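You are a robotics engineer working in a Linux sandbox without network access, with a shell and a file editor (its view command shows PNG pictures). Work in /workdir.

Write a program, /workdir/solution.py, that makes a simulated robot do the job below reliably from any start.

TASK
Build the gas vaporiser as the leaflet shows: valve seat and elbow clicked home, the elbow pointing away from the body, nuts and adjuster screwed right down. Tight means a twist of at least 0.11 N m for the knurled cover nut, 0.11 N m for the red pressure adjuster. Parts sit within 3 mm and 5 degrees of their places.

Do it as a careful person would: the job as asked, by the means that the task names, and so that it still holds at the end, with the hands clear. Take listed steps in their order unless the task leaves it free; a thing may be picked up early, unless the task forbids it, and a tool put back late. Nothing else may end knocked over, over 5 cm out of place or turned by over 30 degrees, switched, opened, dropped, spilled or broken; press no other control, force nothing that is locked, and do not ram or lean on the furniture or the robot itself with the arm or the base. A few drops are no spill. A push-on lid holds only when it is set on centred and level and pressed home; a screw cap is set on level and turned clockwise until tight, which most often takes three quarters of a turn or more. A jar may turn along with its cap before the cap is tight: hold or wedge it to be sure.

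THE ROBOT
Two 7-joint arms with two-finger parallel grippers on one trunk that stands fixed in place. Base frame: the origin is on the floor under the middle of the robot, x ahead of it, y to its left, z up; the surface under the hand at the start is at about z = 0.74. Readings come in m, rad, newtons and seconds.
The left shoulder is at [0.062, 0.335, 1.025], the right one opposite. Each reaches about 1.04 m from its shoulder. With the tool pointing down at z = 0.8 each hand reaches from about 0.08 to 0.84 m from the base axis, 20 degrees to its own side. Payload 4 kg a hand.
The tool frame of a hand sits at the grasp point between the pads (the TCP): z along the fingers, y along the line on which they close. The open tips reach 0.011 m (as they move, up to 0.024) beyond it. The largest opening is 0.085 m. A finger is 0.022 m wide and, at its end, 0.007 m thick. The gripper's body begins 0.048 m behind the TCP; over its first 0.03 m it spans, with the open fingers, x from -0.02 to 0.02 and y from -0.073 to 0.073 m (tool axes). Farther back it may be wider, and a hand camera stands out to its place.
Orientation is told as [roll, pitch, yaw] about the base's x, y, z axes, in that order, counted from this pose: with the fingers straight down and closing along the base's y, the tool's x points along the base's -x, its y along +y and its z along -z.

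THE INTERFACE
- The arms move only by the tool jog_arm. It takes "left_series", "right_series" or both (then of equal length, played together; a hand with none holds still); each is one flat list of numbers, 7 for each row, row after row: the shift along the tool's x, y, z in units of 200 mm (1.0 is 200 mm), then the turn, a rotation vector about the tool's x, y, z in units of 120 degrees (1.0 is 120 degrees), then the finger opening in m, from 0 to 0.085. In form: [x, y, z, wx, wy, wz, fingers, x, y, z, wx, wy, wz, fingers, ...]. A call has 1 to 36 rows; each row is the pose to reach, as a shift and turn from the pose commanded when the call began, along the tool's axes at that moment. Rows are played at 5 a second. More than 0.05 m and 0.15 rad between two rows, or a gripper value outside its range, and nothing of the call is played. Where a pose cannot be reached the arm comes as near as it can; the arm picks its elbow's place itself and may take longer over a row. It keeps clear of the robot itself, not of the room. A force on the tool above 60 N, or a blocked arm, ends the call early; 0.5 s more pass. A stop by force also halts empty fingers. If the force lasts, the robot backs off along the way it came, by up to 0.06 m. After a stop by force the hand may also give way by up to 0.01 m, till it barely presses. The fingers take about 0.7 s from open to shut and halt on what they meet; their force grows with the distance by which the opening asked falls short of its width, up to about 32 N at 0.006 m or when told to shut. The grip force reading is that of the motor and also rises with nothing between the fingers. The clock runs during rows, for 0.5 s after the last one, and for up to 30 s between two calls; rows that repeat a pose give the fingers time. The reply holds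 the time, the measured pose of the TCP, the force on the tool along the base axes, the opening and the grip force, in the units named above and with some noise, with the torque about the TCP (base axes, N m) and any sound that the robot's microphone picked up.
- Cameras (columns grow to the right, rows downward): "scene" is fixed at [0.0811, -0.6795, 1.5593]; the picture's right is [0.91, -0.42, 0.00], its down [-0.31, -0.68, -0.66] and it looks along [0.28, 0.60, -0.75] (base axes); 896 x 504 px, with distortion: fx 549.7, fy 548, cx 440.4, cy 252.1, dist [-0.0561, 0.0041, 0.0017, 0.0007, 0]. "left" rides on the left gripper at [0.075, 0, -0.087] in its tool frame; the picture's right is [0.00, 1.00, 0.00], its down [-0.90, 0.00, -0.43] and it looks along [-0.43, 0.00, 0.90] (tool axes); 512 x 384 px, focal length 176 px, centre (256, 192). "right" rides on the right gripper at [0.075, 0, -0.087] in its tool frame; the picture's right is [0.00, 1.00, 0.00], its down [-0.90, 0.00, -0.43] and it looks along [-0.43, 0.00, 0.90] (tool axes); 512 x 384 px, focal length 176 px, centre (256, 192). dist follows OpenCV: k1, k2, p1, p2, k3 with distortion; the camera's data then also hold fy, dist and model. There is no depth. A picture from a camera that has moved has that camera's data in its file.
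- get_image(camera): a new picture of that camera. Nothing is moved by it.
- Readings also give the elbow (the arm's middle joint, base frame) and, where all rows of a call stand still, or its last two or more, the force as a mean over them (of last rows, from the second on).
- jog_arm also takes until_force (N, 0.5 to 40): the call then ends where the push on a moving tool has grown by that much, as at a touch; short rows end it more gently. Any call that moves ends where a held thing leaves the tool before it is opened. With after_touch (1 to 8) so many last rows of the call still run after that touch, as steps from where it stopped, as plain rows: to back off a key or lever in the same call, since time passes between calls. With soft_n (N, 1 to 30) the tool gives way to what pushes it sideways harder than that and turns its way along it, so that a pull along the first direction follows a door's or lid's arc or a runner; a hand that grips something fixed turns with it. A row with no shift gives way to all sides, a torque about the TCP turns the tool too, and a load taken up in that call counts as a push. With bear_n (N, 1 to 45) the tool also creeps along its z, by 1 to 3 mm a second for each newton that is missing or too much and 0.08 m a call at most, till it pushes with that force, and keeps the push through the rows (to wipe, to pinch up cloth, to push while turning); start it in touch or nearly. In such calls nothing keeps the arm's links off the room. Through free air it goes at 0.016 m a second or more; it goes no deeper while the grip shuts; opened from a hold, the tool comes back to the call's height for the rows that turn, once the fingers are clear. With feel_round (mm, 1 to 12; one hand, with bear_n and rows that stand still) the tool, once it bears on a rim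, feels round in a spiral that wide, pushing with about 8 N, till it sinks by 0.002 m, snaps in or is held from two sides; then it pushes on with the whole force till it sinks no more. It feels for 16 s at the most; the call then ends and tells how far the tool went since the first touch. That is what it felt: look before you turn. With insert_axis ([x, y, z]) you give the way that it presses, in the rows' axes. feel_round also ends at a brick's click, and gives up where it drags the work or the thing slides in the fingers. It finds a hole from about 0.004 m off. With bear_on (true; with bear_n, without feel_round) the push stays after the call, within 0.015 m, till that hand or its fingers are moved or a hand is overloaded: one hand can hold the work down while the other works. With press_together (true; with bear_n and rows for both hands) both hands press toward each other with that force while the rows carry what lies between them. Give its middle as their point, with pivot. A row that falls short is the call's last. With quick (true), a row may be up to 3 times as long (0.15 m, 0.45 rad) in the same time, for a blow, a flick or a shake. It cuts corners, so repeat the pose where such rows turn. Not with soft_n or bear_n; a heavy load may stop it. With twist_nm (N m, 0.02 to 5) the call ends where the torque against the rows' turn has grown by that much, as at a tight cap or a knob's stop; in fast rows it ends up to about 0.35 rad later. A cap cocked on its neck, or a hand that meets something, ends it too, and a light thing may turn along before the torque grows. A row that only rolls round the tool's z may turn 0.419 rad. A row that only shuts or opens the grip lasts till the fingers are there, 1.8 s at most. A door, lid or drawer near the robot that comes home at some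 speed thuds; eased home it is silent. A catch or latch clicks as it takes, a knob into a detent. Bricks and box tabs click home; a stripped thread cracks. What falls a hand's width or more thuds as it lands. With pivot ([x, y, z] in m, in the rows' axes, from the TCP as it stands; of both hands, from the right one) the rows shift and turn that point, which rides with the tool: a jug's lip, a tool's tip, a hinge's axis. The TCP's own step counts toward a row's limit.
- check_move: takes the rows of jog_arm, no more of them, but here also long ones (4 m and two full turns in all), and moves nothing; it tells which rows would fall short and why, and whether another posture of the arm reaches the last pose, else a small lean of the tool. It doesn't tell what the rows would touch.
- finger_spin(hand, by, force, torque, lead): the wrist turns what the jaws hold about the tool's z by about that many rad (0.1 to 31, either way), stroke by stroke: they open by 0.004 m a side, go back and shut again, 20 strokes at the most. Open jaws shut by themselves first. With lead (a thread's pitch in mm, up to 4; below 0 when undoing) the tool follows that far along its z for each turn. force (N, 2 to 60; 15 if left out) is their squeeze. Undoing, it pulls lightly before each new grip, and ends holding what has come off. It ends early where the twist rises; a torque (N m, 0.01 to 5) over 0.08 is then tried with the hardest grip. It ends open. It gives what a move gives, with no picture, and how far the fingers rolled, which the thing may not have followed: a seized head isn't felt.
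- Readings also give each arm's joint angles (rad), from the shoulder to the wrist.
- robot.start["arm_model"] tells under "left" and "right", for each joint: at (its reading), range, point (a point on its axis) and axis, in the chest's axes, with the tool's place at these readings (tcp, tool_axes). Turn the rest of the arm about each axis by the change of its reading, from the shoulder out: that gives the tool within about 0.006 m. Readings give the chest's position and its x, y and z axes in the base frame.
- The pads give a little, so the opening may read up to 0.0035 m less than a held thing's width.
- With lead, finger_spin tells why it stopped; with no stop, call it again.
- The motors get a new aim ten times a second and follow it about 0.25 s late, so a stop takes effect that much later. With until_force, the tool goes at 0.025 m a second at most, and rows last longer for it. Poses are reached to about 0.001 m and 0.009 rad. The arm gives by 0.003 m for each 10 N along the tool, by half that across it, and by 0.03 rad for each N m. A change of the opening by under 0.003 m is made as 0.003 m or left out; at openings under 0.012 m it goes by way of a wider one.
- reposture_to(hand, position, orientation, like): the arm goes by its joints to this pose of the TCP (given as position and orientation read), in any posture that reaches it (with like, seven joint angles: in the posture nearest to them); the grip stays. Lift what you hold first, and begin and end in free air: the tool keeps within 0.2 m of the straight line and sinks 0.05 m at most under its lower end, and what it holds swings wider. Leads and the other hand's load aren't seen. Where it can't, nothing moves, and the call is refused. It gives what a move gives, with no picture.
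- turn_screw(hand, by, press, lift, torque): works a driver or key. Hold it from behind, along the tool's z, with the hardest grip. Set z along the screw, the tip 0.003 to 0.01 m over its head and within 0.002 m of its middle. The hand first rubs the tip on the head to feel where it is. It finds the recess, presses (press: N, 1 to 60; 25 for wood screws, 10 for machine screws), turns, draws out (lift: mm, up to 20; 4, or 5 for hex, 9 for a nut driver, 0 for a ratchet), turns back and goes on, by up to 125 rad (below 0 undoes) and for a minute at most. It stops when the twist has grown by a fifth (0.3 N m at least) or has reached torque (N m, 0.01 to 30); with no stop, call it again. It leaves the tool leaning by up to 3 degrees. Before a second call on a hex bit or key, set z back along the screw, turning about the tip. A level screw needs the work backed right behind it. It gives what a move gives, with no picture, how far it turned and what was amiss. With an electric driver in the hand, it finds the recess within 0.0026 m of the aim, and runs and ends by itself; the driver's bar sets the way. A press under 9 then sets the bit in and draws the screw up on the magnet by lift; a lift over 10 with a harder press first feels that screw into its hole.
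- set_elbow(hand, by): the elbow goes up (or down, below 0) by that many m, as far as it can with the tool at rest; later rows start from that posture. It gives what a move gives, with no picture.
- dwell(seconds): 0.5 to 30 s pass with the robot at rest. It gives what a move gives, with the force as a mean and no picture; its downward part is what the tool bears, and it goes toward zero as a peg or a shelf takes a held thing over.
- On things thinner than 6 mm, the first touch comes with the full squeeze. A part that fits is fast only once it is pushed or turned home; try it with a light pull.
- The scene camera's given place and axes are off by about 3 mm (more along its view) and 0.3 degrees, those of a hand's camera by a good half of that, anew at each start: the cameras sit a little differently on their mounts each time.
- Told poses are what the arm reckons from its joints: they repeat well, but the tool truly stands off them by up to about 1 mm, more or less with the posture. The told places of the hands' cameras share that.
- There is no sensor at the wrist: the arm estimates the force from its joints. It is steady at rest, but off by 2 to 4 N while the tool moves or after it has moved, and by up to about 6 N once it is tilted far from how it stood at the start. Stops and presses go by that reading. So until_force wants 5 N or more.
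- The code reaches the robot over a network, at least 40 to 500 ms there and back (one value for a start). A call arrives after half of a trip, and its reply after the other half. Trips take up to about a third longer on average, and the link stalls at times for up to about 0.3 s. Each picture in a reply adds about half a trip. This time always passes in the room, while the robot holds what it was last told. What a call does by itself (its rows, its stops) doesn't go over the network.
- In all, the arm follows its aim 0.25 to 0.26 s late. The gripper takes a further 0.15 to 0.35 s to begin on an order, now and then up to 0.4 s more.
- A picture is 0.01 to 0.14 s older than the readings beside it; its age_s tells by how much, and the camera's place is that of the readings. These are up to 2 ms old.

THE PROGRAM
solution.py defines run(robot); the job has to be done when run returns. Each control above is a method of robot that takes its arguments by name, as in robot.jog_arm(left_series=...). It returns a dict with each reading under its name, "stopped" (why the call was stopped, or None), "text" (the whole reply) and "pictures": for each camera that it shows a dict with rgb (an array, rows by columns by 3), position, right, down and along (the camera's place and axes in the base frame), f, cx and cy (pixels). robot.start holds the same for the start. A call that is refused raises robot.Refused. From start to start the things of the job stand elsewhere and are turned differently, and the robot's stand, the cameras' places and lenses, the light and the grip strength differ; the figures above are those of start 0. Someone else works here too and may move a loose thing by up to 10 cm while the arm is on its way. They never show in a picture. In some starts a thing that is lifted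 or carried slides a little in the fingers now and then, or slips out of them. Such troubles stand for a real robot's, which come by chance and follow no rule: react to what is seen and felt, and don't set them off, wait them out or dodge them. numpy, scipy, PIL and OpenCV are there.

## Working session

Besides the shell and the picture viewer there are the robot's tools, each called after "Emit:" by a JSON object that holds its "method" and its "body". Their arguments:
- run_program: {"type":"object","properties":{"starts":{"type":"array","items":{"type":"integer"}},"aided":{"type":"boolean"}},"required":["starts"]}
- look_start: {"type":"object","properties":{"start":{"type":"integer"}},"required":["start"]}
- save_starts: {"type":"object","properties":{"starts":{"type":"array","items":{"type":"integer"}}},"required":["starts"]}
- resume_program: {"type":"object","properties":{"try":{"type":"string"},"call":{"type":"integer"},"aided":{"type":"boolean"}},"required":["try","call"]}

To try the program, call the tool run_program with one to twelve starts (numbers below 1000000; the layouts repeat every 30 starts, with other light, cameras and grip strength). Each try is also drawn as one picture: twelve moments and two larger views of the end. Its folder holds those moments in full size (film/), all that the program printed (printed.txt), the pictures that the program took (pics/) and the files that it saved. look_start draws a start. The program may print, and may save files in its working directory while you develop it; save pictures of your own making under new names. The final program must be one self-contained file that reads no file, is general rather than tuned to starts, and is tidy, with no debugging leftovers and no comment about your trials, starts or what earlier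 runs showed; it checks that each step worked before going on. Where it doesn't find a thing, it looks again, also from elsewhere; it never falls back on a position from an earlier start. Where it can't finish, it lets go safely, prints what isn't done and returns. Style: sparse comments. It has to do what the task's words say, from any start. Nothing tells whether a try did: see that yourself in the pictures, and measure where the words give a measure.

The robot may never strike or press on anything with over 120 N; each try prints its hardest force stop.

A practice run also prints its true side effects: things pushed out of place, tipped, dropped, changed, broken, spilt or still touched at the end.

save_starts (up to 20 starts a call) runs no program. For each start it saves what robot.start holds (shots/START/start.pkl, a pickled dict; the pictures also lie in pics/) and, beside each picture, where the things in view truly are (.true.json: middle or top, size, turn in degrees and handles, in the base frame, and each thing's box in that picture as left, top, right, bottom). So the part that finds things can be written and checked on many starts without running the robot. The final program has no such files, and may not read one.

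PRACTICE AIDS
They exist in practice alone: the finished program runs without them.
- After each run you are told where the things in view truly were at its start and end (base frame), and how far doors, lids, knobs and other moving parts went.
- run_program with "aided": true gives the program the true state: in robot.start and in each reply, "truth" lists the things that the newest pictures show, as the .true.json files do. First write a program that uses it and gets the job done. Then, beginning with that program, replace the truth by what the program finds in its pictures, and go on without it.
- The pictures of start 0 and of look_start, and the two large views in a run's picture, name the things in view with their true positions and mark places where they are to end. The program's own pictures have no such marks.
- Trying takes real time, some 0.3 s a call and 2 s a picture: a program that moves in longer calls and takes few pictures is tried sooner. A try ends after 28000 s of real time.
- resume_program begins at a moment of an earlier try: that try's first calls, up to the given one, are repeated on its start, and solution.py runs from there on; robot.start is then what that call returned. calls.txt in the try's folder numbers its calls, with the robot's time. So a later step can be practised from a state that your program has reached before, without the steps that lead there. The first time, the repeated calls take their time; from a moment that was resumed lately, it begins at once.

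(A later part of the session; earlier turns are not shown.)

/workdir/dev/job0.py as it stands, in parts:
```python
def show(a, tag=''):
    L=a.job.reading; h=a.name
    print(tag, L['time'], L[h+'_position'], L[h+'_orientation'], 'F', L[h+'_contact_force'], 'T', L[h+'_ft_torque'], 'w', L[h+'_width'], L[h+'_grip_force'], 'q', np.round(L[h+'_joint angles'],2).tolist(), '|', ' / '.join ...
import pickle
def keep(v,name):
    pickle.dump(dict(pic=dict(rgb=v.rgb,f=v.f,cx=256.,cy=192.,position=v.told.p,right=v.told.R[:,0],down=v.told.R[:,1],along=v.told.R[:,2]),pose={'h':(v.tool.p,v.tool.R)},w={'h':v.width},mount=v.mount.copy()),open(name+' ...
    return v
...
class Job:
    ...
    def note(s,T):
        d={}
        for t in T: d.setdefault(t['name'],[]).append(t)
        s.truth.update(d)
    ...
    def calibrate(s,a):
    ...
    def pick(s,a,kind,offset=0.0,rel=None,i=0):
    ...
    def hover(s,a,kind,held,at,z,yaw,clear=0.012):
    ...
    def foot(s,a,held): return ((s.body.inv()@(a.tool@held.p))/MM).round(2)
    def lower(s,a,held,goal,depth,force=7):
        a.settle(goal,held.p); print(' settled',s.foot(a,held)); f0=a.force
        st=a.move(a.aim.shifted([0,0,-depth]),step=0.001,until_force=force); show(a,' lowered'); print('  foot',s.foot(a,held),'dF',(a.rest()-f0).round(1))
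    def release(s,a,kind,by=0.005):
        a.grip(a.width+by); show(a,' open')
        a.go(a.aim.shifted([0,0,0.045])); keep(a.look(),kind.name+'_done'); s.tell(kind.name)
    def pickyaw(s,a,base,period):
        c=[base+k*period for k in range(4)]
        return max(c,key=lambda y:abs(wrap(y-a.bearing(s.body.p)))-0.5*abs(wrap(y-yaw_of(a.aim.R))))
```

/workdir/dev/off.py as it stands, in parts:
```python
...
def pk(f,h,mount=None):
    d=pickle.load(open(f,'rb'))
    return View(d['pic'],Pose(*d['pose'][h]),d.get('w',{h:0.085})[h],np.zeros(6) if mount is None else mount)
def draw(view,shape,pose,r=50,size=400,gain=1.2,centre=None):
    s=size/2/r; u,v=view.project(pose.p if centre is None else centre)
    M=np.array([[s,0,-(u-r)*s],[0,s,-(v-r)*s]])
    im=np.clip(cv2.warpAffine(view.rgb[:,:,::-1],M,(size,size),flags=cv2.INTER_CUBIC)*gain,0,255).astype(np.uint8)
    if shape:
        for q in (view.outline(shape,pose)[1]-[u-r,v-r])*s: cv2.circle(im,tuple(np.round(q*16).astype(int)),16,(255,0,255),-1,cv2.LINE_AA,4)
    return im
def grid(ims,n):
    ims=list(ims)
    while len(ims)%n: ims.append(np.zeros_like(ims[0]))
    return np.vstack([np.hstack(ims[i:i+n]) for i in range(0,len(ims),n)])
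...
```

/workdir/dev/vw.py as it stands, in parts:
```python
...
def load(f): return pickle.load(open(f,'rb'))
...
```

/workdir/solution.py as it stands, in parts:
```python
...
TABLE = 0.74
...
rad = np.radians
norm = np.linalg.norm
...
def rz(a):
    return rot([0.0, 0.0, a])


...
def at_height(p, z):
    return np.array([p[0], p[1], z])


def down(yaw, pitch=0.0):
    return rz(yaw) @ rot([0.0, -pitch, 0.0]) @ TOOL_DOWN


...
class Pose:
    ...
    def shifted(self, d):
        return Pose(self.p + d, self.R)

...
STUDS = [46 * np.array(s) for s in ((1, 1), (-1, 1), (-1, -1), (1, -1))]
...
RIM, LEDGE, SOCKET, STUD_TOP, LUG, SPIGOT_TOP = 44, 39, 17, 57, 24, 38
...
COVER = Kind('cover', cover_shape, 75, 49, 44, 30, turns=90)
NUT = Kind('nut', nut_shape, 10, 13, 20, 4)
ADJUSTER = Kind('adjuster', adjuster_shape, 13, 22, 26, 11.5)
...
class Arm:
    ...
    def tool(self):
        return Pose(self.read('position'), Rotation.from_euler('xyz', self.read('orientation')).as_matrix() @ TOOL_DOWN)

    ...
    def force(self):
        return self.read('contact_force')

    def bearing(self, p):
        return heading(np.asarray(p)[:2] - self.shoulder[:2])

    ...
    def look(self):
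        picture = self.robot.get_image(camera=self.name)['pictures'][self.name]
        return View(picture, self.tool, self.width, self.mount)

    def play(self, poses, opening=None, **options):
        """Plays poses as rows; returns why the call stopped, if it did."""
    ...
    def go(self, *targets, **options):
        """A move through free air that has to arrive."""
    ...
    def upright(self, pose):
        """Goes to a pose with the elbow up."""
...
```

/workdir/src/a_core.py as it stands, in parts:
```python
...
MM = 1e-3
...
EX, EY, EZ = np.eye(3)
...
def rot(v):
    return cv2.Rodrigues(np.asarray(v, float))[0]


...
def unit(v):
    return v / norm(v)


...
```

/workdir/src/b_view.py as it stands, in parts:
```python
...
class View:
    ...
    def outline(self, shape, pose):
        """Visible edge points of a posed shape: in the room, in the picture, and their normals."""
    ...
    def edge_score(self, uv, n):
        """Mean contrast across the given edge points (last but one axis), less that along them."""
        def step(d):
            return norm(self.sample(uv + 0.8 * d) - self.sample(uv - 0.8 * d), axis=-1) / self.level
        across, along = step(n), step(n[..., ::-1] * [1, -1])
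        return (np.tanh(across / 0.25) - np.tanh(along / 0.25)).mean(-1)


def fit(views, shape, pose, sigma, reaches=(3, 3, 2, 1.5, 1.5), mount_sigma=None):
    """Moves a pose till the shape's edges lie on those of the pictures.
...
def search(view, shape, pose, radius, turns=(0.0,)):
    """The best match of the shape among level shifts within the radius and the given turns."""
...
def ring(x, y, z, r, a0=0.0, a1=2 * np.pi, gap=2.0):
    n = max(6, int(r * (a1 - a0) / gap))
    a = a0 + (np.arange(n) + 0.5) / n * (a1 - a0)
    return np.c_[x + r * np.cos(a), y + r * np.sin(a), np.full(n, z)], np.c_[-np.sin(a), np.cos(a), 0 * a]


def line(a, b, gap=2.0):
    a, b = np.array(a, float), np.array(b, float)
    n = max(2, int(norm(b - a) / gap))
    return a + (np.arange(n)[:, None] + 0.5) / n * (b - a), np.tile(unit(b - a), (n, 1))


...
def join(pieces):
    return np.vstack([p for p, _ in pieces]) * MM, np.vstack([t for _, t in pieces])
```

Emit:
{"method": "resume_program", "body": {"try": "007_start3", "call": 41, "aided": true}}

```text
start 3: the program ran to its end; ended at 104 s after 19 calls; force stops 0; side effects: none; picture: runs/008_start3/film.png
truly, at the start (base frame, m): vaporiser body middle [0.514, 0.04, 0.768], turned -92.0 degrees; bronze filter thimble middle [0.609, 0.237, 0.751], turned 152.0 degrees; valve rocker middle [0.659, 0.358, 0.745], turned 72.0 degrees; orange bossed diaphragm middle [0.342, 0.06, 0.749], turned -178.0 degrees; blue main spring middle [0.44, 0.311, 0.755], turned -2.0 degrees; nylon spring seat middle [0.355, 0.239, 0.747], turned -144.0 degrees; black tower cover middle [0.565, -0.167, 0.764], turned 140.0 degrees; brass valve seat middle [0.547, 0.228, 0.748], turned 89.0 degrees; knurled cover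 nut middle [0.447, -0.095, 0.746], turned 35.0 degrees; knurled cover nut middle [0.348, -0.141, 0.746], turned -16.0 degrees; knurled cover nut middle [0.291, -0.178, 0.746], turned 130.0 degrees; knurled cover nut middle [0.333, -0.266, 0.746], turned -84.0 degrees; red pressure adjuster middle [0.626, -0.007, 0.751], turned -5.0 degrees; green outlet elbow middle [0.468, -0.296, 0.751], turned -59.0 degrees; vaporiser leaflet middle [0.802, 0.062, 0.873], turned -84.0 degrees
truly, at the end (base frame, m): vaporiser body middle [0.514, 0.04, 0.768], turned -92.0 degrees; bronze filter thimble middle [0.53, 0.029, 0.761], turned -147.0 degrees; valve rocker middle [0.659, 0.358, 0.745], turned 72.0 degrees; orange bossed diaphragm middle [0.342, 0.06, 0.749], turned -178.0 degrees; black tower cover middle [0.565, -0.167, 0.764], turned 140.0 degrees; brass valve seat middle [0.504, 0.07, 0.759], turned 89.0 degrees; knurled cover nut middle [0.447, -0.095, 0.746], turned 35.0 degrees; knurled cover nut middle [0.333, -0.266, 0.746], turned -84.0 degrees; red pressure adjuster middle [0.626, -0.007, 0.751], turned -5.0 degrees; green outlet elbow middle [0.468, -0.296, 0.751], turned -59.0 degrees; vaporiser leaflet middle [0.802, 0.062, 0.873], turned -84.0 degrees
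 [-25.9   1.6  20. ]
 bear 15 89.8 [0.5029, 0.0696, 0.7921] [-0.004, 0.0, 1.541] F [-3.5, 0.5, 15.9] T [0.07, 0.07, -0.01] w 0.0 27.1 q [0.39, 0.79, -0.22, 1.59, 0.23, 0.78, 0.89] | 
  foot [-25.43   0.65  28.1 ]
   truth vaporiser body [0.514, 0.04, 0.768] -92.0 0 [0.74, 0.797] in body [ 3.8 12.6 28. ]
   truth brass valve seat [0.504, 0.07, 0.76] 87.0 0 [0.752, 0.768] in body [-25.9   1.6  20. ]
 bear 20 92.1 [0.503, 0.0696, 0.792] [-0.005, 0.0, 1.541] F [-4.7, 1.4, 21.6] T [0.03, 0.15, -0.03] w 0.0 26.7 q [0.39, 0.79, -0.22, 1.59, 0.23, 0.78, 0.89] | 
  foot [-25.44   0.78  28.  ]
   truth vaporiser body [0.514, 0.04, 0.768] -92.0 0 [0.74, 0.797] in body [ 3.8 12.6 28. ]
   truth brass valve seat [0.504, 0.07, 0.76] 87.0 0 [0.752, 0.768] in body [-25.9   1.6  20. ]
 bear 25 94.5 [0.5027, 0.0694, 0.791] [-0.005, 0.0, 1.54] F [-6.4, 2.2, 26.5] T [0.08, 0.21, 0.0] w 0.0 26.7 q [0.39, 0.79, -0.22, 1.59, 0.23, 0.78, 0.89] | heard: snap
  foot [-25.23   0.48  27.  ]
   truth vaporiser body [0.514, 0.04, 0.768] -92.0 0 [0.74, 0.797] in body [ 3.8 12.6 28. ]
   truth brass valve seat [0.504, 0.07, 0.759] 87.0 0 [0.751, 0.767] in body [-25.9   1.6  19. ]
 bear 30 96.8 [0.5029, 0.0693, 0.7909] [-0.003, 0.0, 1.54] F [-6.6, 3.5, 28.0] T [0.21, -0.01, -0.03] w 0.0 26.3 q [0.39, 0.79, -0.22, 1.59, 0.23, 0.78, 0.89] | 
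  foot [-25.13   0.64  26.9 ]
   truth vaporiser body [0.514, 0.04, 0.768] -92.0 0 [0.74, 0.797] in body [ 3.8 12.6 28. ]
   truth brass valve seat [0.504, 0.07, 0.759] 87.0 0 [0.751, 0.767] in body [-25.9   1.6  19. ]
 bear 35 99.1 [0.503, 0.0691, 0.7909] [-0.005, 0.0, 1.54] F [-9.0, 4.7, 36.9] T [0.13, 0.21, -0.09] w 0.0 26.8 q [0.39, 0.79, -0.22, 1.59, 0.23, 0.78, 0.89] | 
  foot [-24.94   0.79  26.9 ]
   truth vaporiser body [0.514, 0.04, 0.768] -92.0 0 [0.74, 0.797] in body [ 3.8 12.6 28. ]
   truth brass valve seat [0.504, 0.07, 0.759] 88.0 0 [0.751, 0.767] in body [-25.9   1.6  19. ]
 bear 42 101.4 [0.5031, 0.069, 0.7909] [-0.005, -0.002, 1.541] F [-10.2, 5.1, 40.3] T [0.14, 0.24, -0.02] w 0.0 26.7 q [0.4, 0.79, -0.22, 1.59, 0.23, 0.78, 0.88] | 
  foot [-24.89   0.9   26.9 ]
   truth vaporiser body [0.514, 0.04, 0.768] -92.0 0 [0.74, 0.797] in body [ 3.8 12.6 28. ]
   truth brass valve seat [0.504, 0.07, 0.759] 89.0 0 [0.751, 0.767] in body [-25.9   1.6  19. ]
   truth vaporiser body [0.514, 0.04, 0.768] -92.0 0 [0.74, 0.797] in body [ 3.8 12.6 28. ]
   truth brass valve seat [0.504, 0.07, 0.759] 89.0 0 [0.751, 0.767] in body [-25.9   1.6  19. ]
```

```bash
cd /workdir; cat > dev/e7.py <<'E'
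def run(robot):
    s=Job(robot); L,R=s.left,s.right
    st=pickle.load(open('/workdir/runs/007_start3/state.pkl','rb')); L.mount[:],R.mount[:]=st['mounts']
    s.body=Pose(*st['body']); s.stage='covered'; s.top=0.092
    a=R
    s.note(json.load(open('/workdir/shots/3/pics/000_scene.true.json'))['things'])
    nuts=list(s.truth['knurled cover nut'])
    s.note=lambda T:None
    def near(p):
        for t in s.reading['truth']:
            if 'body' in t['name'] or 'cover' in t['name'] and 'nut' not in t['name'] or norm(np.array(t['centre'][:2])-p[:2])<0.015: print('   truth',t['name'],t['centre'],t['yaw'],t['tilt'],t['foot_top_z'])
    held=s.pick(a,NUT,i=0)
    y=a.bearing(s.body.p)+rad(270)
    s.lower(a,held,s.hover(a,NUT,held,STUDS[3],STUD_TOP+2,y),0.012); near(a.tool.p)
    for k in range(2):
        g=a.aim
        a.play([Pose(g.p,g.R@rz(0.2*(i+1))) for i in range(8)],bear_n=6,twist_nm=0.15); show(a,' turn'); print('  foot',s.foot(a,held)); near(a.tool.p)
    for k in range(4):
        s.reading=robot.finger_spin(hand='right',by=6.28,force=20,torque=0.16,lead=1.0); show(a,' spin'); print('  foot',s.foot(a,held)); near(a.tool.p)
    a.aim=a.tool; a.opening=a.width
    a.go(a.aim.shifted([0,0,0.05])); keep(a.look(),'nut0')
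    held=s.pick(a,NUT,i=1)
    s.lower(a,held,s.hover(a,NUT,held,STUDS[2],STUD_TOP+2,y),0.012); near(a.tool.p)
    for k in range(3):
        s.reading=robot.finger_spin(hand='right',by=12,force=20,torque=0.16,lead=2.0); show(a,' spin'); print('  foot',s.foot(a,held)); near(a.tool.p)
    a.aim=a.tool; a.opening=a.width
    a.go(a.aim.shifted([0,0,0.05])); keep(a.look(),'nut1')
E
sed -i 's/^import pickle$/import pickle, json/' dev/job0.py
cat src/[a-d]_*.py dev/job0.py dev/e7.py > solution.py
cat > dev/p.sh <<'E'
#!/bin/bash
sed -E 's/ q \[[^]]*\]//; s/stopped in row ([0-9]+) \((left|right) hand\): the force on the tool changed.*/force@\1/' /workdir/runs/$1*/printed.txt
E
chmod +x dev/p.sh
```

```text
(no output)
```

Emit:
{"method": "resume_program", "body": {"try": "007_start3", "call": 137, "aided": true}}

```text
start 3: the program crashed; ended at 234 s after 8 calls; force stops 0; side effects: none; picture: runs/009_start3/film.png
truly, at the start (base frame, m): vaporiser body middle [0.514, 0.04, 0.768], turned -92.0 degrees; bronze filter thimble middle [0.609, 0.237, 0.751], turned 152.0 degrees; valve rocker middle [0.659, 0.358, 0.745], turned 72.0 degrees; orange bossed diaphragm middle [0.342, 0.06, 0.749], turned -178.0 degrees; blue main spring middle [0.44, 0.311, 0.755], turned -2.0 degrees; nylon spring seat middle [0.355, 0.239, 0.747], turned -144.0 degrees; black tower cover middle [0.565, -0.167, 0.764], turned 140.0 degrees; brass valve seat middle [0.547, 0.228, 0.748], turned 89.0 degrees; knurled cover nut middle [0.447, -0.095, 0.746], turned 35.0 degrees; knurled cover nut middle [0.348, -0.141, 0.746], turned -16.0 degrees; knurled cover nut middle [0.291, -0.178, 0.746], turned 130.0 degrees; knurled cover nut middle [0.333, -0.266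, 0.746], turned -84.0 degrees; red pressure adjuster middle [0.626, -0.007, 0.751], turned -5.0 degrees; green outlet elbow middle [0.468, -0.296, 0.751], turned -59.0 degrees; vaporiser leaflet middle [0.802, 0.062, 0.873], turned -84.0 degrees
truly, at the end (base frame, m): vaporiser body middle [0.514, 0.04, 0.768], turned -92.0 degrees; bronze filter thimble middle [0.53, 0.029, 0.761], turned -147.0 degrees; orange bossed diaphragm middle [0.502, 0.044, 0.787], turned -178.0 degrees; nylon spring seat middle [0.502, 0.044, 0.813], turned -144.0 degrees; black tower cover middle [0.503, 0.043, 0.819], turned 175.0 degrees; brass valve seat middle [0.503, 0.07, 0.76], turned 87.0 degrees; knurled cover nut middle [0.494, -0.108, 0.749], turned 75.0 degrees; knurled cover nut middle [0.348, -0.141, 0.746], turned -16.0 degrees; knurled cover nut middle [0.291, -0.178, 0.746], turned 130.0 degrees; knurled cover nut middle [0.333, -0.266, 0.746], turned -84.0 degrees; red pressure adjuster middle [0.626, -0.007, 0.751], turned -5.0 degrees; green outlet elbow middle [0.468, -0.296, 0.751], turned -59.0 degrees; vaporiser leaflet middle [0.802, 0.062, 0.873], turned -84.0 degrees
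nut seen [ 0.4467 -0.0953  0.74  ] [0.447, -0.095, 0.746] 0.57 1.0
 down 229.6 [0.4472, -0.0953, 0.7681] [0.001, -0.004, -1.569] F [-1.8, -2.4, 2.2] T [0.29, -0.25, 0.08] w 0.0364 0.1 q [0.31, 0.76, -0.35, 1.82, 0.42, 0.63, 0.65] | 
 grip 230.9 [0.4473, -0.0953, 0.7681] [0.001, -0.004, -1.569] F [-1.4, -2.4, 2.3] T [0.27, -0.2, 0.07] w 0.0196 36.6 q [0.31, 0.76, -0.35, 1.82, 0.42, 0.63, 0.65] | 
 held [ 0.1  0.  28.1] [ 0.08 -0.22 28.52] 0.8
Traceback (most recent call last):
  File "solution.py", line 579, in run
    s.lower(a,held,s.hover(a,NUT,held,STUDS[3],STUD_TOP+2,y),0.012); near(a.tool.p)
                   ~~~~~~~^^^^^^^^^^^^^^^^^^^^^^^^^^^^^^^^^^
  File "solution.py", line 548, in hover
    s.travel(a,goal().shifted([0,0,s.top+clear-z*MM]),below=held.p[2])
    ~~~~~~~~^^^^^^^^^^^^^^^^^^^^^^^^^^^^^^^^^^^^^^^^^^^^^^^^^^^^^^^^^^
  File "solution.py", line 506, in travel
    a.go(Pose(at_height(a.aim.p,max(z,a.aim.p[2])),a.aim.R),Pose(at_height(pose.p,max(z,pose.p[2])),pose.R),pose,**kw)
    ~~~~^^^^^^^^^^^^^^^^^^^^^^^^^^^^^^^^^^^^^^^^^^^^^^^^^^^^^^^^^^^^^^^^^^^^^^^^^^^^^^^^^^^^^^^^^^^^^^^^^^^^^^^^^^^^^^
  File "solution.py", line 445, in go
    raise Failed(f'the {self.name} arm was stopped: {stopped}')
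<run_path>.Failed: the right arm was stopped: stopped in row 5 (right hand): the held thing left the tool; the commanded pose is now the measured one
```

```bash
cd /workdir; ls runs/009_start3/film runs/009_start3/pics; cat runs/009_start3/calls.txt | tail -12; python3 - <<'E'
import cv2,glob,numpy as np
fs=sorted(glob.glob('runs/009_start3/film/*.png'))
im=[cv2.imread(f) for f in (fs[0],fs[-1])]
print(im[0].shape)
cv2.imwrite('v/a.png',np.hstack([cv2.resize(i[130:380,380:700],None,fx=2.2,fy=2.2,interpolation=cv2.INTER_CUBIC) for i in im]))
E
```

```text
runs/009_start3/film:
00_71s.png
01_82s.png
02_95s.png
03_102s.png
04_116s.png
05_130s.png
06_145s.png
07_163s.png
08_185s.png
09_197s.png
10_221s.png
11_234s.png

runs/009_start3/pics:
170_right.json
170_right.png
175_right.json
175_right.png
134 219.3 s jog_arm
135 220.6 s dwell
136 221.9 s jog_arm
137 223.0 s jog_arm
138 225.9 s jog_arm
139 226.2 s get_image
140 228.2 s jog_arm
141 229.6 s jog_arm
142 230.9 s jog_arm
143 231.9 s jog_arm
144 232.1 s get_image
145 233.7 s jog_arm
(400, 640, 3)
```

View /workdir/v/a.png

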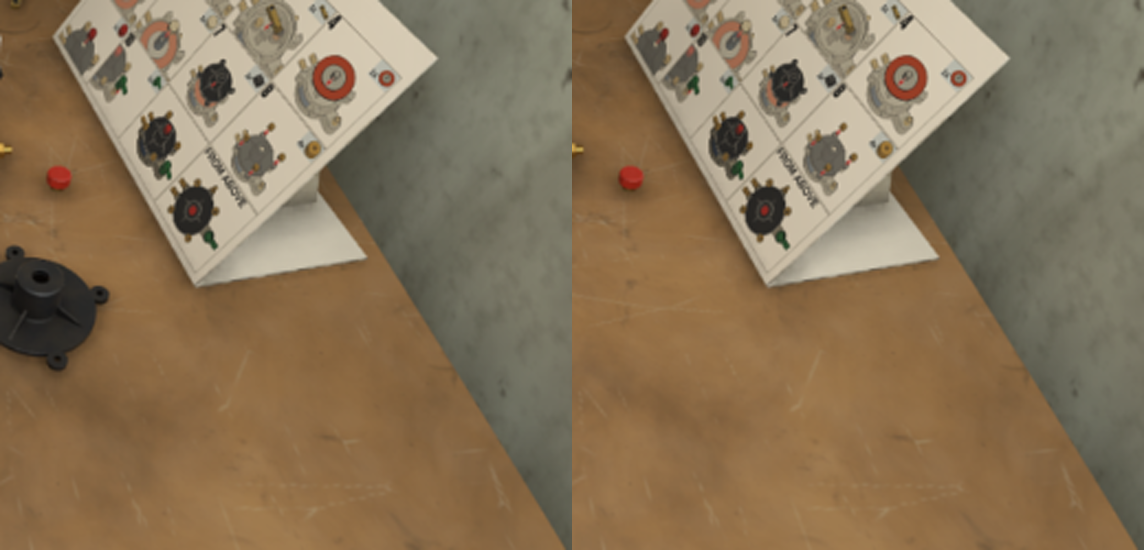

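```bash
cd /workdir; cat > dev/e7.py <<'E'
def run(robot):
    s=Job(robot); L,R=s.left,s.right
    L.upright(Pose([0.35,0.45,1.0],down(rad(90))))
    R.upright(Pose([0.4,-0.2,1.0],down(rad(-90))))
    t=s.truth['vaporiser body'][0]; Z=rz(rad(t['yaw']))
    s.body=Pose(at_height(t['centre'],TABLE)-Z@[0.003,0.0115,0],Z)
    a=R; s.calibrate(a)
    held=s.pick(a,COVER)
    yaw=s.pickyaw(a,s.body.yaw-(Pose([0,0,0],down(0))@held).yaw,np.pi/2)
    s.lower(a,held,s.hover(a,COVER,held,(0,0),STUD_TOP+2,yaw),0.02); s.release(a,COVER,0.01)
    s.stage='covered'; s.top=0.092
    s.note=lambda T:None
    def near(p):
        for t in s.reading['truth']:
            if 'body' in t['name'] or 'cover' in t['name'] and 'nut' not in t['name'] or norm(np.array(t['centre'][:2])-p[:2])<0.015: print('   truth',t['name'],t['centre'],t['yaw'],t['tilt'],t['foot_top_z'],end='')
        print()
    held=s.pick(a,NUT,i=0)
    y=a.bearing(s.body.p)+rad(290)
    s.lower(a,held,s.hover(a,NUT,held,STUDS[3],STUD_TOP+2,y),0.012); near(a.tool.p)
    for k in range(2):
        g=a.aim
        a.play([Pose(g.p,g.R@rz(0.2*(i+1))) for i in range(8)],bear_n=6,twist_nm=0.15); show(a,' turn'); print('  foot',s.foot(a,held)); near(a.tool.p)
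    for k in range(4):
        s.reading=robot.finger_spin(hand='right',by=6.28,force=20,torque=0.16,lead=1.0); show(a,' spin'); print('  foot',s.foot(a,held)); near(a.tool.p)
    a.aim=a.tool; a.opening=a.width
    a.go(a.aim.shifted([0,0,0.05])); keep(a.look(),'nut0')
    held=s.pick(a,NUT,i=1)
    s.lower(a,held,s.hover(a,NUT,held,STUDS[2],STUD_TOP+2,y),0.012); near(a.tool.p)
    for k in range(3):
        s.reading=robot.finger_spin(hand='right',by=12,force=20,torque=0.16,lead=2.0); show(a,' spin'); print('  foot',s.foot(a,held)); near(a.tool.p)
    a.aim=a.tool; a.opening=a.width
    a.go(a.aim.shifted([0,0,0.05])); keep(a.look(),'nut1')
    held=s.pick(a,ADJUSTER)
    s.lower(a,held,s.hover(a,ADJUSTER,held,(0,0),93,y),0.012); near(a.tool.p)
    for k in range(4):
        s.reading=robot.finger_spin(hand='right',by=6.28,force=20,torque=0.16,lead=1.5); show(a,' spin'); print('  foot',s.foot(a,held)); near(a.tool.p)
    a.aim=a.tool; a.opening=a.width
    a.go(a.aim.shifted([0,0,0.05])); keep(a.look(),'adj')
E
cat src/[a-d]_*.py dev/job0.py dev/e7.py > solution.py
```

```text
(no output)
```

Emit:
{"method": "run_program", "body": {"starts": [1], "aided": true}}

```text
start 1: the program ran to its end; ended at 520 s after 89 calls; force stops 0; side effects: none; picture: runs/010_start1/film.png
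truly, at the start (base frame, m): vaporiser body middle [0.448, -0.004, 0.768], turned -90.0 degrees; bronze filter thimble middle [0.272, -0.048, 0.751], turned 56.0 degrees; valve rocker middle [0.406, 0.218, 0.745], turned -125.0 degrees; orange bossed diaphragm middle [0.509, 0.211, 0.749], turned 81.0 degrees; blue main spring middle [0.41, 0.134, 0.755], turned -27.0 degrees; nylon spring seat middle [0.412, 0.324, 0.747], turned -174.0 degrees; black tower cover middle [0.484, -0.209, 0.764], turned -84.0 degrees; brass valve seat middle [0.584, 0.057, 0.748], turned 25.0 degrees; knurled cover nut middle [0.304, -0.182, 0.746], turned -67.0 degrees; knurled cover nut middle [0.388, -0.143, 0.746], turned -122.0 degrees; knurled cover nut middle [0.305, -0.245, 0.746], turned -7.0 degrees; knurled cover nut middle [0.402, -0.343, 0.746], turned 136.0 degrees; red pressure adjuster middle [0.573, -0.035, 0.751], turned 34.0 degrees; green outlet elbow middle [0.529, -0.372, 0.751], turned -166.0 degrees; vaporiser leaflet middle [0.727, 0.05, 0.873], turned -92.0 degrees
truly, at the end (base frame, m): vaporiser body middle [0.445, -0.006, 0.768], turned -91.0 degrees; bronze filter thimble middle [0.272, -0.048, 0.751], turned 56.0 degrees; valve rocker middle [0.406, 0.218, 0.745], turned -125.0 degrees; orange bossed diaphragm middle [0.509, 0.211, 0.749], turned 81.0 degrees; blue main spring middle [0.41, 0.134, 0.755], turned -27.0 degrees; nylon spring seat middle [0.412, 0.324, 0.747], turned -174.0 degrees; black tower cover middle [0.434, -0.002, 0.806], turned -91.0 degrees; brass valve seat middle [0.584, 0.057, 0.748], turned 25.0 degrees; knurled cover nut middle [0.387, -0.047, 0.798], turned -66.0 degrees; knurled cover nut middle [0.389, 0.045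, 0.797], turned 44.0 degrees; knurled cover nut middle [0.305, -0.245, 0.746], turned -7.0 degrees; red pressure adjuster middle [0.434, -0.002, 0.832], turned 98.0 degrees; green outlet elbow middle [0.529, -0.372, 0.751], turned -166.0 degrees; vaporiser leaflet middle [0.727, 0.05, 0.873], turned -92.0 degrees
.87 35.19] 0.46 body [-0.92 -1.55 -0.41] 1.34 0.76
 settled [9.000e-02 3.000e-02 9.358e+01]
 lowered 387.8 [0.4341, -0.0025, 0.8657] [0.0, 0.0, -0.492] F [0.5, 0.5, 0.7] T [-0.15, 0.16, 0.14] w 0.0256 43.7 q [0.36, 0.72, -0.6, 1.58, 0.46, 1.0, 1.55] | stopped in row 8 (right hand): the force on the tool changed by as much as was asked; the commanded pose now lies on the row's line, as far along as the tool got
  foot [ 0.13  0.16 90.48] dF [ 0.4 -0.2 -0.4]
   truth vaporiser body [0.445, -0.006, 0.768] -89.0 0 [0.74, 0.797]   truth black tower cover [0.433, -0.002, 0.806] -89.0 0 [0.781, 0.83]   truth red pressure adjuster [0.433, -0.002, 0.838] 95.0 0 [0.827, 0.849]
 spin 411.9 [0.4341, -0.0026, 0.8642] [0.003, -0.002, 2.655] F [-1.1, 1.6, 0.1] T [-0.32, -0.1, -0.01] w 0.0384 0.1 q [0.84, 0.63, 0.2, 1.6, -0.14, 0.93, -1.08] | fingers rolled: 6.283 / strokes: 3
  foot [-0.16  1.44 88.97]
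   truth vaporiser body [0.445, -0.006, 0.768] -89.0 0 [0.74, 0.797]   truth black tower cover [0.433, -0.002, 0.806] -89.0 0 [0.781, 0.83]   truth red pressure adjuster [0.433, -0.002, 0.837] 96.0 0 [0.826, 0.848]
 spin 444.8 [0.4338, -0.0027, 0.8635] [0.004, -0.005, 2.653] F [0.8, 0.8, -0.5] T [-0.29, 0.24, 0.14] w 0.0384 0.1 q [0.82, 0.63, 0.17, 1.6, -0.13, 0.93, -1.1] | fingers rolled: 6.283 / strokes: 4
  foot [-0.09  1.03 88.27]
   truth vaporiser body [0.445, -0.006, 0.768] -89.0 0 [0.74, 0.797]   truth black tower cover [0.433, -0.002, 0.806] -89.0 0 [0.781, 0.83]   truth red pressure adjuster [0.433, -0.002, 0.835] 96.0 0 [0.824, 0.846]
 spin 477.7 [0.4332, -0.0026, 0.8627] [-0.005, -0.014, 2.655] F [-0.3, 1.5, 0.0] T [-0.29, -0.09, -0.03] w 0.0384 0.1 q [0.8, 0.63, 0.14, 1.6, -0.13, 0.92, -1.09] | fingers rolled: 6.283 / strokes: 4
  foot [-0.64  0.31 87.48]
   truth vaporiser body [0.445, -0.006, 0.768] -89.0 0 [0.74, 0.797]   truth black tower cover [0.433, -0.002, 0.806] -89.0 0 [0.781, 0.83]   truth red pressure adjuster [0.433, -0.002, 0.834] 97.0 0 [0.823, 0.845]
 spin 518.9 [0.4344, -0.0021, 0.8617] [-0.007, -0.012, 2.7] F [-0.7, 1.6, -0.1] T [-0.38, -0.02, 0.08] w 0.0384 0.0 q [0.86, 0.64, 0.25, 1.6, -0.2, 0.92, -0.98] | fingers rolled: 5.707 / strokes: 5 / stopped: the twist at the wrist rose to the torque asked for
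  foot [-1.16  1.58 86.48]
   truth vaporiser body [0.445, -0.006, 0.768] -91.0 0 [0.74, 0.797]   truth black tower cover [0.434, -0.002, 0.806] -91.0 0 [0.781, 0.83]   truth red pressure adjuster [0.434, -0.002, 0.832] 98.0 0 [0.821, 0.843]
```

```bash
cd /workdir; dev/p.sh 010 | grep -v -E "^ (down|grip)" | sed 's/vaporiser //g; s/black tower //g; s/knurled cover //g; s/   truth//g' | cut -c1-420
```

```text
cal right [ 4.36598096e-01 -7.32901559e-05  7.40000000e-01] -90.0380971908037 0.5651959180831909 0.9361702127659575 [0.08 0.38 0.35] [0.28 0.03 0.01]
cover seen [ 0.4848 -0.2084  0.74  ] [0.484, -0.209, 0.764] 0.61 0.9
 held [-0.31  0.   52.  ] [-0.47  0.09 51.46] 0.7
 hover held [-0.41 -0.06 53.17] 0.76 body [0. 0. 0.] 0.0 0.0
 settled [ 0.2   0.18 59.34]
 lowered 36.2 [0.437, 0.0003, 0.8486] [0.0, 0.0, -1.574] F [1.4, 1.3, -1.1] T [-0.31, 0.27, 0.02] w 0.044 43.6 | force@7
  foot [ 0.1   0.49 57.14] dF [ 0.6 -0.5  0.8]
 open 38.6 [0.4371, 0.0004, 0.8489] [0.0, 0.0, -1.574] F [1.3, 1.3, 0.8] T [-0.33, 0.28, 0.07] w 0.0544 0.1 | 
 body [0.448, -0.004, 0.768] -90.0 0 [0.74, 0.797] in body [ 3.9 11.4 28. ]
 cover [0.436, 0.0, 0.806] -90.0 0 [0.781, 0.83] in body [-0.1 -0.6 66. ]
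nut seen [ 0.3045 -0.1818  0.74  ] [0.304, -0.182, 0.746] 0.55 0.98
 held [ 0.38  0.   27.3 ] [-0.17  0.71 27.34] 0.92
 hover held [-0.85  0.55 27.27] 0.91 body [-1.88 -0.13 -0.25] -0.17 0.78
 settled [ 45.64 -45.95  58.36]
 lowered 59.8 [0.3882, -0.0465, 0.8235] [0.0, -0.001, -0.492] F [0.3, 1.9, 0.4] T [-0.4, -0.13, -0.1] w 0.0184 44.2 | force@8
  foot [ 45.94 -45.85  56.16] dF [ 0.1 -0.2 -0.2]
 body [0.447, -0.005, 0.768] -90.0 0 [0.74, 0.797] cover [0.435, -0.001, 0.806] -90.0 0 [0.781, 0.83] nut [0.389, -0.047, 0.803] -5.0 0 [0.796, 0.809]
 turn 62.5 [0.3885, -0.0462, 0.8235] [0.0, -0.002, -0.911] F [-0.9, 2.0, 1.5] T [-0.43, -0.1, -0.03] w 0.0184 44.0 | stopped in row 3 (right hand): the torque grew by the amount asked; the commanded pose is now the measured one
  foot [ 45.91 -45.36  56.16]
 body [0.447, -0.005, 0.768] -90.0 0 [0.74, 0.797] cover [0.435, -0.001, 0.806] -90.0 0 [0.781, 0.83] nut [0.389, -0.047, 0.802] -29.0 0 [0.796, 0.809]
 turn 65.1 [0.3892, -0.0461, 0.8233] [0.0, -0.002, -1.566] F [-0.6, 0.8, 1.0] T [-0.15, 0.0, 0.08] w 0.0184 43.9 | stopped in row 4 (right hand): the torque grew by the amount asked; the commanded pose is now the measured one
  foot [ 46.28 -44.64  55.96]
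 body [0.447, -0.005, 0.768] -90.0 0 [0.74, 0.797] cover [0.435, -0.001, 0.806] -90.0 0 [0.781, 0.83] nut [0.389, -0.047, 0.802] -67.0 0 [0.796, 0.809]
 spin 87.4 [0.3892, -0.047, 0.8228] [0.003, 0.002, 1.587] F [1.8, 1.2, -1.1] T [0.06, 0.16, 0.1] w 0.0285 0.0 | fingers rolled: 6.283 / strokes: 3
  foot [ 46.87 -46.14  55.46]
 body [0.446, -0.005, 0.768] -90.0 0 [0.74, 0.797] cover [0.435, -0.001, 0.806] -90.0 0 [0.781, 0.83] nut [0.389, -0.047, 0.801] -66.0 0 [0.795, 0.808]
 spin 119.2 [0.3891, -0.047, 0.822] [0.003, -0.003, 1.59] F [0.2, 1.2, 0.0] T [-0.07, 0.15, 0.08] w 0.0285 0.1 | fingers rolled: 6.283 / strokes: 3
  foot [ 46.74 -46.24  54.66]
 body [0.446, -0.005, 0.768] -90.0 0 [0.74, 0.797] cover [0.435, -0.001, 0.806] -90.0 0 [0.781, 0.83] nut [0.389, -0.047, 0.8] -66.0 0 [0.794, 0.807]
 spin 151.2 [0.3889, -0.0465, 0.8213] [0.002, -0.009, 1.59] F [1.2, 0.7, -0.1] T [-0.23, 0.11, -0.11] w 0.0285 0.0 | fingers rolled: 6.283 / strokes: 3
  foot [ 46.07 -46.42  53.96]
 body [0.446, -0.005, 0.768] -90.0 0 [0.74, 0.797] cover [0.435, -0.002, 0.806] -90.0 0 [0.781, 0.83] nut [0.389, -0.047, 0.799] -66.0 0 [0.793, 0.806]
 spin 182.9 [0.3888, -0.0478, 0.8205] [0.001, -0.01, 1.599] F [1.2, 0.4, -1.4] T [-0.26, 0.25, -0.07] w 0.0285 0.0 | fingers rolled: 6.283 / strokes: 3
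  foot [ 47.35 -46.49  53.16]
 body [0.446, -0.006, 0.768] -90.0 0 [0.74, 0.797] cover [0.435, -0.002, 0.806] -90.0 0 [0.781, 0.83] nut [0.389, -0.047, 0.798] -66.0 0 [0.792, 0.805]
nut seen [ 0.3879 -0.1432  0.74  ] [0.388, -0.143, 0.746] 0.66 0.98
 held [-0.27  0.   28.1 ] [-0.75  0.36 28.23] 0.95
 hover held [-1.15  0.4  28.34] 0.85 body [-0.56 -0.87  0.02] 0.09 0.88
 settled [-45.64 -46.24  59.56]
 lowered 208.7 [0.3872, 0.0448, 0.824] [-0.002, 0.004, -0.499] F [0.5, 2.9, 1.4] T [-0.45, 0.07, -0.09] w 0.0189 43.7 | force@8
  foot [-45.74 -46.34  55.76] dF [-0.1  1.4  0.7]
 body [0.446, -0.006, 0.768] -90.0 0 [0.74, 0.797] cover [0.434, -0.002, 0.806] -90.0 0 [0.781, 0.83] nut [0.388, 0.044, 0.803] -53.0 0 [0.796, 0.809]
 spin 257.8 [0.3881, 0.0435, 0.8216] [0.009, 0.003, -3.07] F [-0.1, 0.7, 0.1] T [-0.19, 0.03, 0.0] w 0.0285 0.0 | fingers rolled: 12.008 / strokes: 5
  foot [-43.81 -46.77  53.37]
 body [0.445, -0.006, 0.768] -89.0 0 [0.74, 0.797] cover [0.434, -0.002, 0.806] -89.0 0 [0.781, 0.83] nut [0.388, 0.044, 0.801] -19.0 0 [0.794, 0.807]
 spin 306.4 [0.3869, 0.043, 0.8204] [0.002, 0.005, 0.632] F [0.0, 1.8, 0.1] T [-0.23, 0.23, 0.03] w 0.0285 0.1 | fingers rolled: 12.008 / strokes: 5
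  foot [-44.67 -47.1   52.16]
 body [0.445, -0.006, 0.768] -89.0 0 [0.74, 0.797] cover [0.434, -0.002, 0.806] -89.0 0 [0.781, 0.83] nut [0.387, 0.043, 0.799] 14.0 0 [0.792, 0.805]
 spin 364.3 [0.3871, 0.0428, 0.82] [0.016, 0.002, 1.199] F [0.2, 1.4, -0.9] T [-0.38, 0.03, 0.1] w 0.0285 0.1 | fingers rolled: 12.008 / strokes: 5
  foot [-44.72 -47.65  51.77]
 body [0.445, -0.006, 0.768] -89.0 0 [0.74, 0.797] cover [0.434, -0.003, 0.806] -89.0 0 [0.781, 0.83] nut [0.386, 0.043, 0.797] 46.0 0 [0.79, 0.803]
adjuster seen [ 0.5731 -0.0349  0.74  ] [0.573, -0.035, 0.751] 0.54 0.68
 held [ 0.86  0.   35.4 ] [ 0.5  -0.54 35.22] 0.5
 hover held [ 0.39 -0.87 35.19] 0.46 body [-0.92 -1.55 -0.41] 1.34 0.76
 settled [9.000e-02 3.000e-02 9.358e+01]
 lowered 387.8 [0.4341, -0.0025, 0.8657] [0.0, 0.0, -0.492] F [0.5, 0.5, 0.7] T [-0.15, 0.16, 0.14] w 0.0256 43.7 | force@8
  foot [ 0.13  0.16 90.48] dF [ 0.4 -0.2 -0.4]
 body [0.445, -0.006, 0.768] -89.0 0 [0.74, 0.797] cover [0.433, -0.002, 0.806] -89.0 0 [0.781, 0.83] red pressure adjuster [0.433, -0.002, 0.838] 95.0 0 [0.827, 0.849]
 spin 411.9 [0.4341, -0.0026, 0.8642] [0.003, -0.002, 2.655] F [-1.1, 1.6, 0.1] T [-0.32, -0.1, -0.01] w 0.0384 0.1 | fingers rolled: 6.283 / strokes: 3
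  foot [-0.16  1.44 88.97]
 body [0.445, -0.006, 0.768] -89.0 0 [0.74, 0.797] cover [0.433, -0.002, 0.806] -89.0 0 [0.781, 0.83] red pressure adjuster [0.433, -0.002, 0.837] 96.0 0 [0.826, 0.848]
 spin 444.8 [0.4338, -0.0027, 0.8635] [0.004, -0.005, 2.653] F [0.8, 0.8, -0.5] T [-0.29, 0.24, 0.14] w 0.0384 0.1 | fingers rolled: 6.283 / strokes: 4
  foot [-0.09  1.03 88.27]
 body [0.445, -0.006, 0.768] -89.0 0 [0.74, 0.797] cover [0.433, -0.002, 0.806] -89.0 0 [0.781, 0.83] red pressure adjuster [0.433, -0.002, 0.835] 96.0 0 [0.824, 0.846]
 spin 477.7 [0.4332, -0.0026, 0.8627] [-0.005, -0.014, 2.655] F [-0.3, 1.5, 0.0] T [-0.29, -0.09, -0.03] w 0.0384 0.1 | fingers rolled: 6.283 / strokes: 4
  foot [-0.64  0.31 87.48]
 body [0.445, -0.006, 0.768] -89.0 0 [0.74, 0.797] cover [0.433, -0.002, 0.806] -89.0 0 [0.781, 0.83] red pressure adjuster [0.433, -0.002, 0.834] 97.0 0 [0.823, 0.845]
 spin 518.9 [0.4344, -0.0021, 0.8617] [-0.007, -0.012, 2.7] F [-0.7, 1.6, -0.1] T [-0.38, -0.02, 0.08] w 0.0384 0.0 | fingers rolled: 5.707 / strokes: 5 / stopped: the twist at the wrist rose to the torque asked for
  foot [-1.16  1.58 86.48]
 body [0.445, -0.006, 0.768] -91.0 0 [0.74, 0.797] cover [0.434, -0.002, 0.806] -91.0 0 [0.781, 0.83] red pressure adjuster [0.434, -0.002, 0.832] 98.0 0 [0.821, 0.843]
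```

```bash
cd /workdir; cat >> src/b_view.py <<'E'


class Solid:
    """A shape made of round rods (end, end, radius), with further circles (middle, axis, radius) on it."""

    def __init__(self, rods, circles=(), gap=1.5):
        self.rods = [(np.array(a, float), np.array(b, float), r) for a, b, r in rods]
        self.gap = gap
        self.circles = [self.circle(np.array(c, float), np.array(axis, float), r) for c, axis, r in circles]

    def circle(self, middle, axis, r):
        u = unit(np.cross(axis, EY))
        frame = np.array([u, np.cross(axis, u), axis])
        P, T = ring(0, 0, 0, r, gap=min(self.gap, r / 4))
        return P @ frame + middle, T @ frame

    def hits(self, P, eye, shrink=0.0):
        """Which lines from the points to the eye pass through the solid."""
        ray, hit = eye - P, np.zeros(len(P), bool)
        for a, b, r in self.rods:
            axis = unit(b - a)
            along, rate = (P - a) @ axis, ray @ axis + 1e-9
            ends = np.sort([(shrink - along) / rate, (norm(b - a) - shrink - along) / rate], axis=0)
            o, d = P - a - along[:, None] * axis, ray - rate[:, None] * axis
            dd = (d * d).sum(1) + 1e-9
            mid = -(o * d).sum(1) / dd
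            half = mid ** 2 - ((o * o).sum(1) - (r - shrink) ** 2) / dd
            root = np.sqrt(np.maximum(half, 0))
            hit |= (half > 0) & (np.minimum(mid + root, ends[1]) > np.maximum(np.maximum(mid - root, ends[0]), 0))
        return hit

    def __call__(self, eye):
        eye, pieces = eye / MM, list(self.circles)
        for a, b, r in self.rods:
            axis = unit(b - a)
            d = eye - a - (eye - a) @ axis * axis
            if norm(d) > r + 15:
                c = r / norm(d)
                for side in (-1, 1):
                    e = r * (c * unit(d) + side * np.sqrt(1 - c * c) * np.cross(axis, unit(d)))
                    pieces.append(line(a + e, b + e, self.gap))
        P, T = join(pieces)
        seen = ~self.hits(P / MM, eye, 0.3)
        return P[seen], T[seen]
E
cat > dev/t3.py <<'E'
from off import *
vs=[pk(f'runs/005_start3/elbow{i}.pkl','right',np.r_[np.array([1.32,-0.2,-1.49])*MM,rad([0.09,0.09,0.03])]) for i in (0,1,2)]
def make(g):
    b=g['b']
    return Solid([((0,0,0),(0,0,g['h1']),g['R']),((10,0,b),(g['l1'],0,b),g['r'])],[((0,0,0),EZ,g['R']),((0,0,0),EZ,g['ri']),((0,0,32),EZ,g['rt']),((g['l'],0,b),EX,g['re'])]+[((g[k],0,b),EX,g['r']) for k in ('k1','k2','k3')])
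G=dict(R=13,h1=28,rt=9.5,ri=8.5,b=22,r=6.3,l1=33,l=36,re=4.8,k1=19,k2=25,k3=31)
best=None
for flip in (1,-1):
    R=rot([0,0.2,0])@rot([flip*np.pi/2,0,0]); p=Pose(np.array([0.468,-0.296,0.753])-rz(rad(-59))@(R@[0.0115,0,0.016]*[1,1,0]),rz(rad(-59))@R)
    p,sc=search(vs[0],make(G),p,0.004,rad([-4,0,4])); print(flip,sc)
    if best is None or sc>best[0]: best=(sc,p)
p=best[1]
p,sh=fit(vs,make(G),p,[3e-3]*3+[0.1]*3); print(sh)
class Fix(Solid):
    pass
def mk(g):
    s=make(g); ref=make(G)
    def f(eye):
        s.hits=lambda P,e,sh:np.zeros(len(P),bool); P,T=s(eye); del s.hits
        if len(P)==f.n or f.n is None: pass
        return P,T
    f.n=None
    return s
from scipy.optimize import minimize
for it in range(3):
    for k in G:
        cands=G[k]+np.arange(-1.5,1.6,0.25)/(it+1)
        def sc(x):
            s=make({**G,k:x}); return sum(v.edge_score(*v.outline(s,p)[1:]) for v in vs)
        G[k]=float(cands[np.argmax([sc(x) for x in cands])])
    p,sh=fit(vs,make(G),p,[3e-3]*3+[0.1]*3)
print({k:round(v,2) for k,v in G.items()},sh,p.p,p.R.round(3))
cv2.imwrite('v/a.png',grid([draw(v,make(G),p,r,420,centre=np.array([0.468,-0.296,0.751])) for v,r in zip(vs,(60,40,45))],3))
E
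python3 dev/t3.py
```

```text
1 0.28099411725997925
-1 0.12599670886993408
0.677007299270073
{'R': 12.58, 'h1': 30.5, 'rt': 8.54, 'ri': 9.54, 'b': 21.54, 'r': 6.42, 'l1': 34.17, 'l': 33.25, 're': 2.05, 'k1': 18.54, 'k2': 24.67, 'k3': 31.0} 0.8060344827586207 [ 0.47627775 -0.27839105  0.75195767] [[ 0.494  0.043 -0.869]
 [-0.863 -0.098 -0.496]
 [-0.106  0.994 -0.011]]
```

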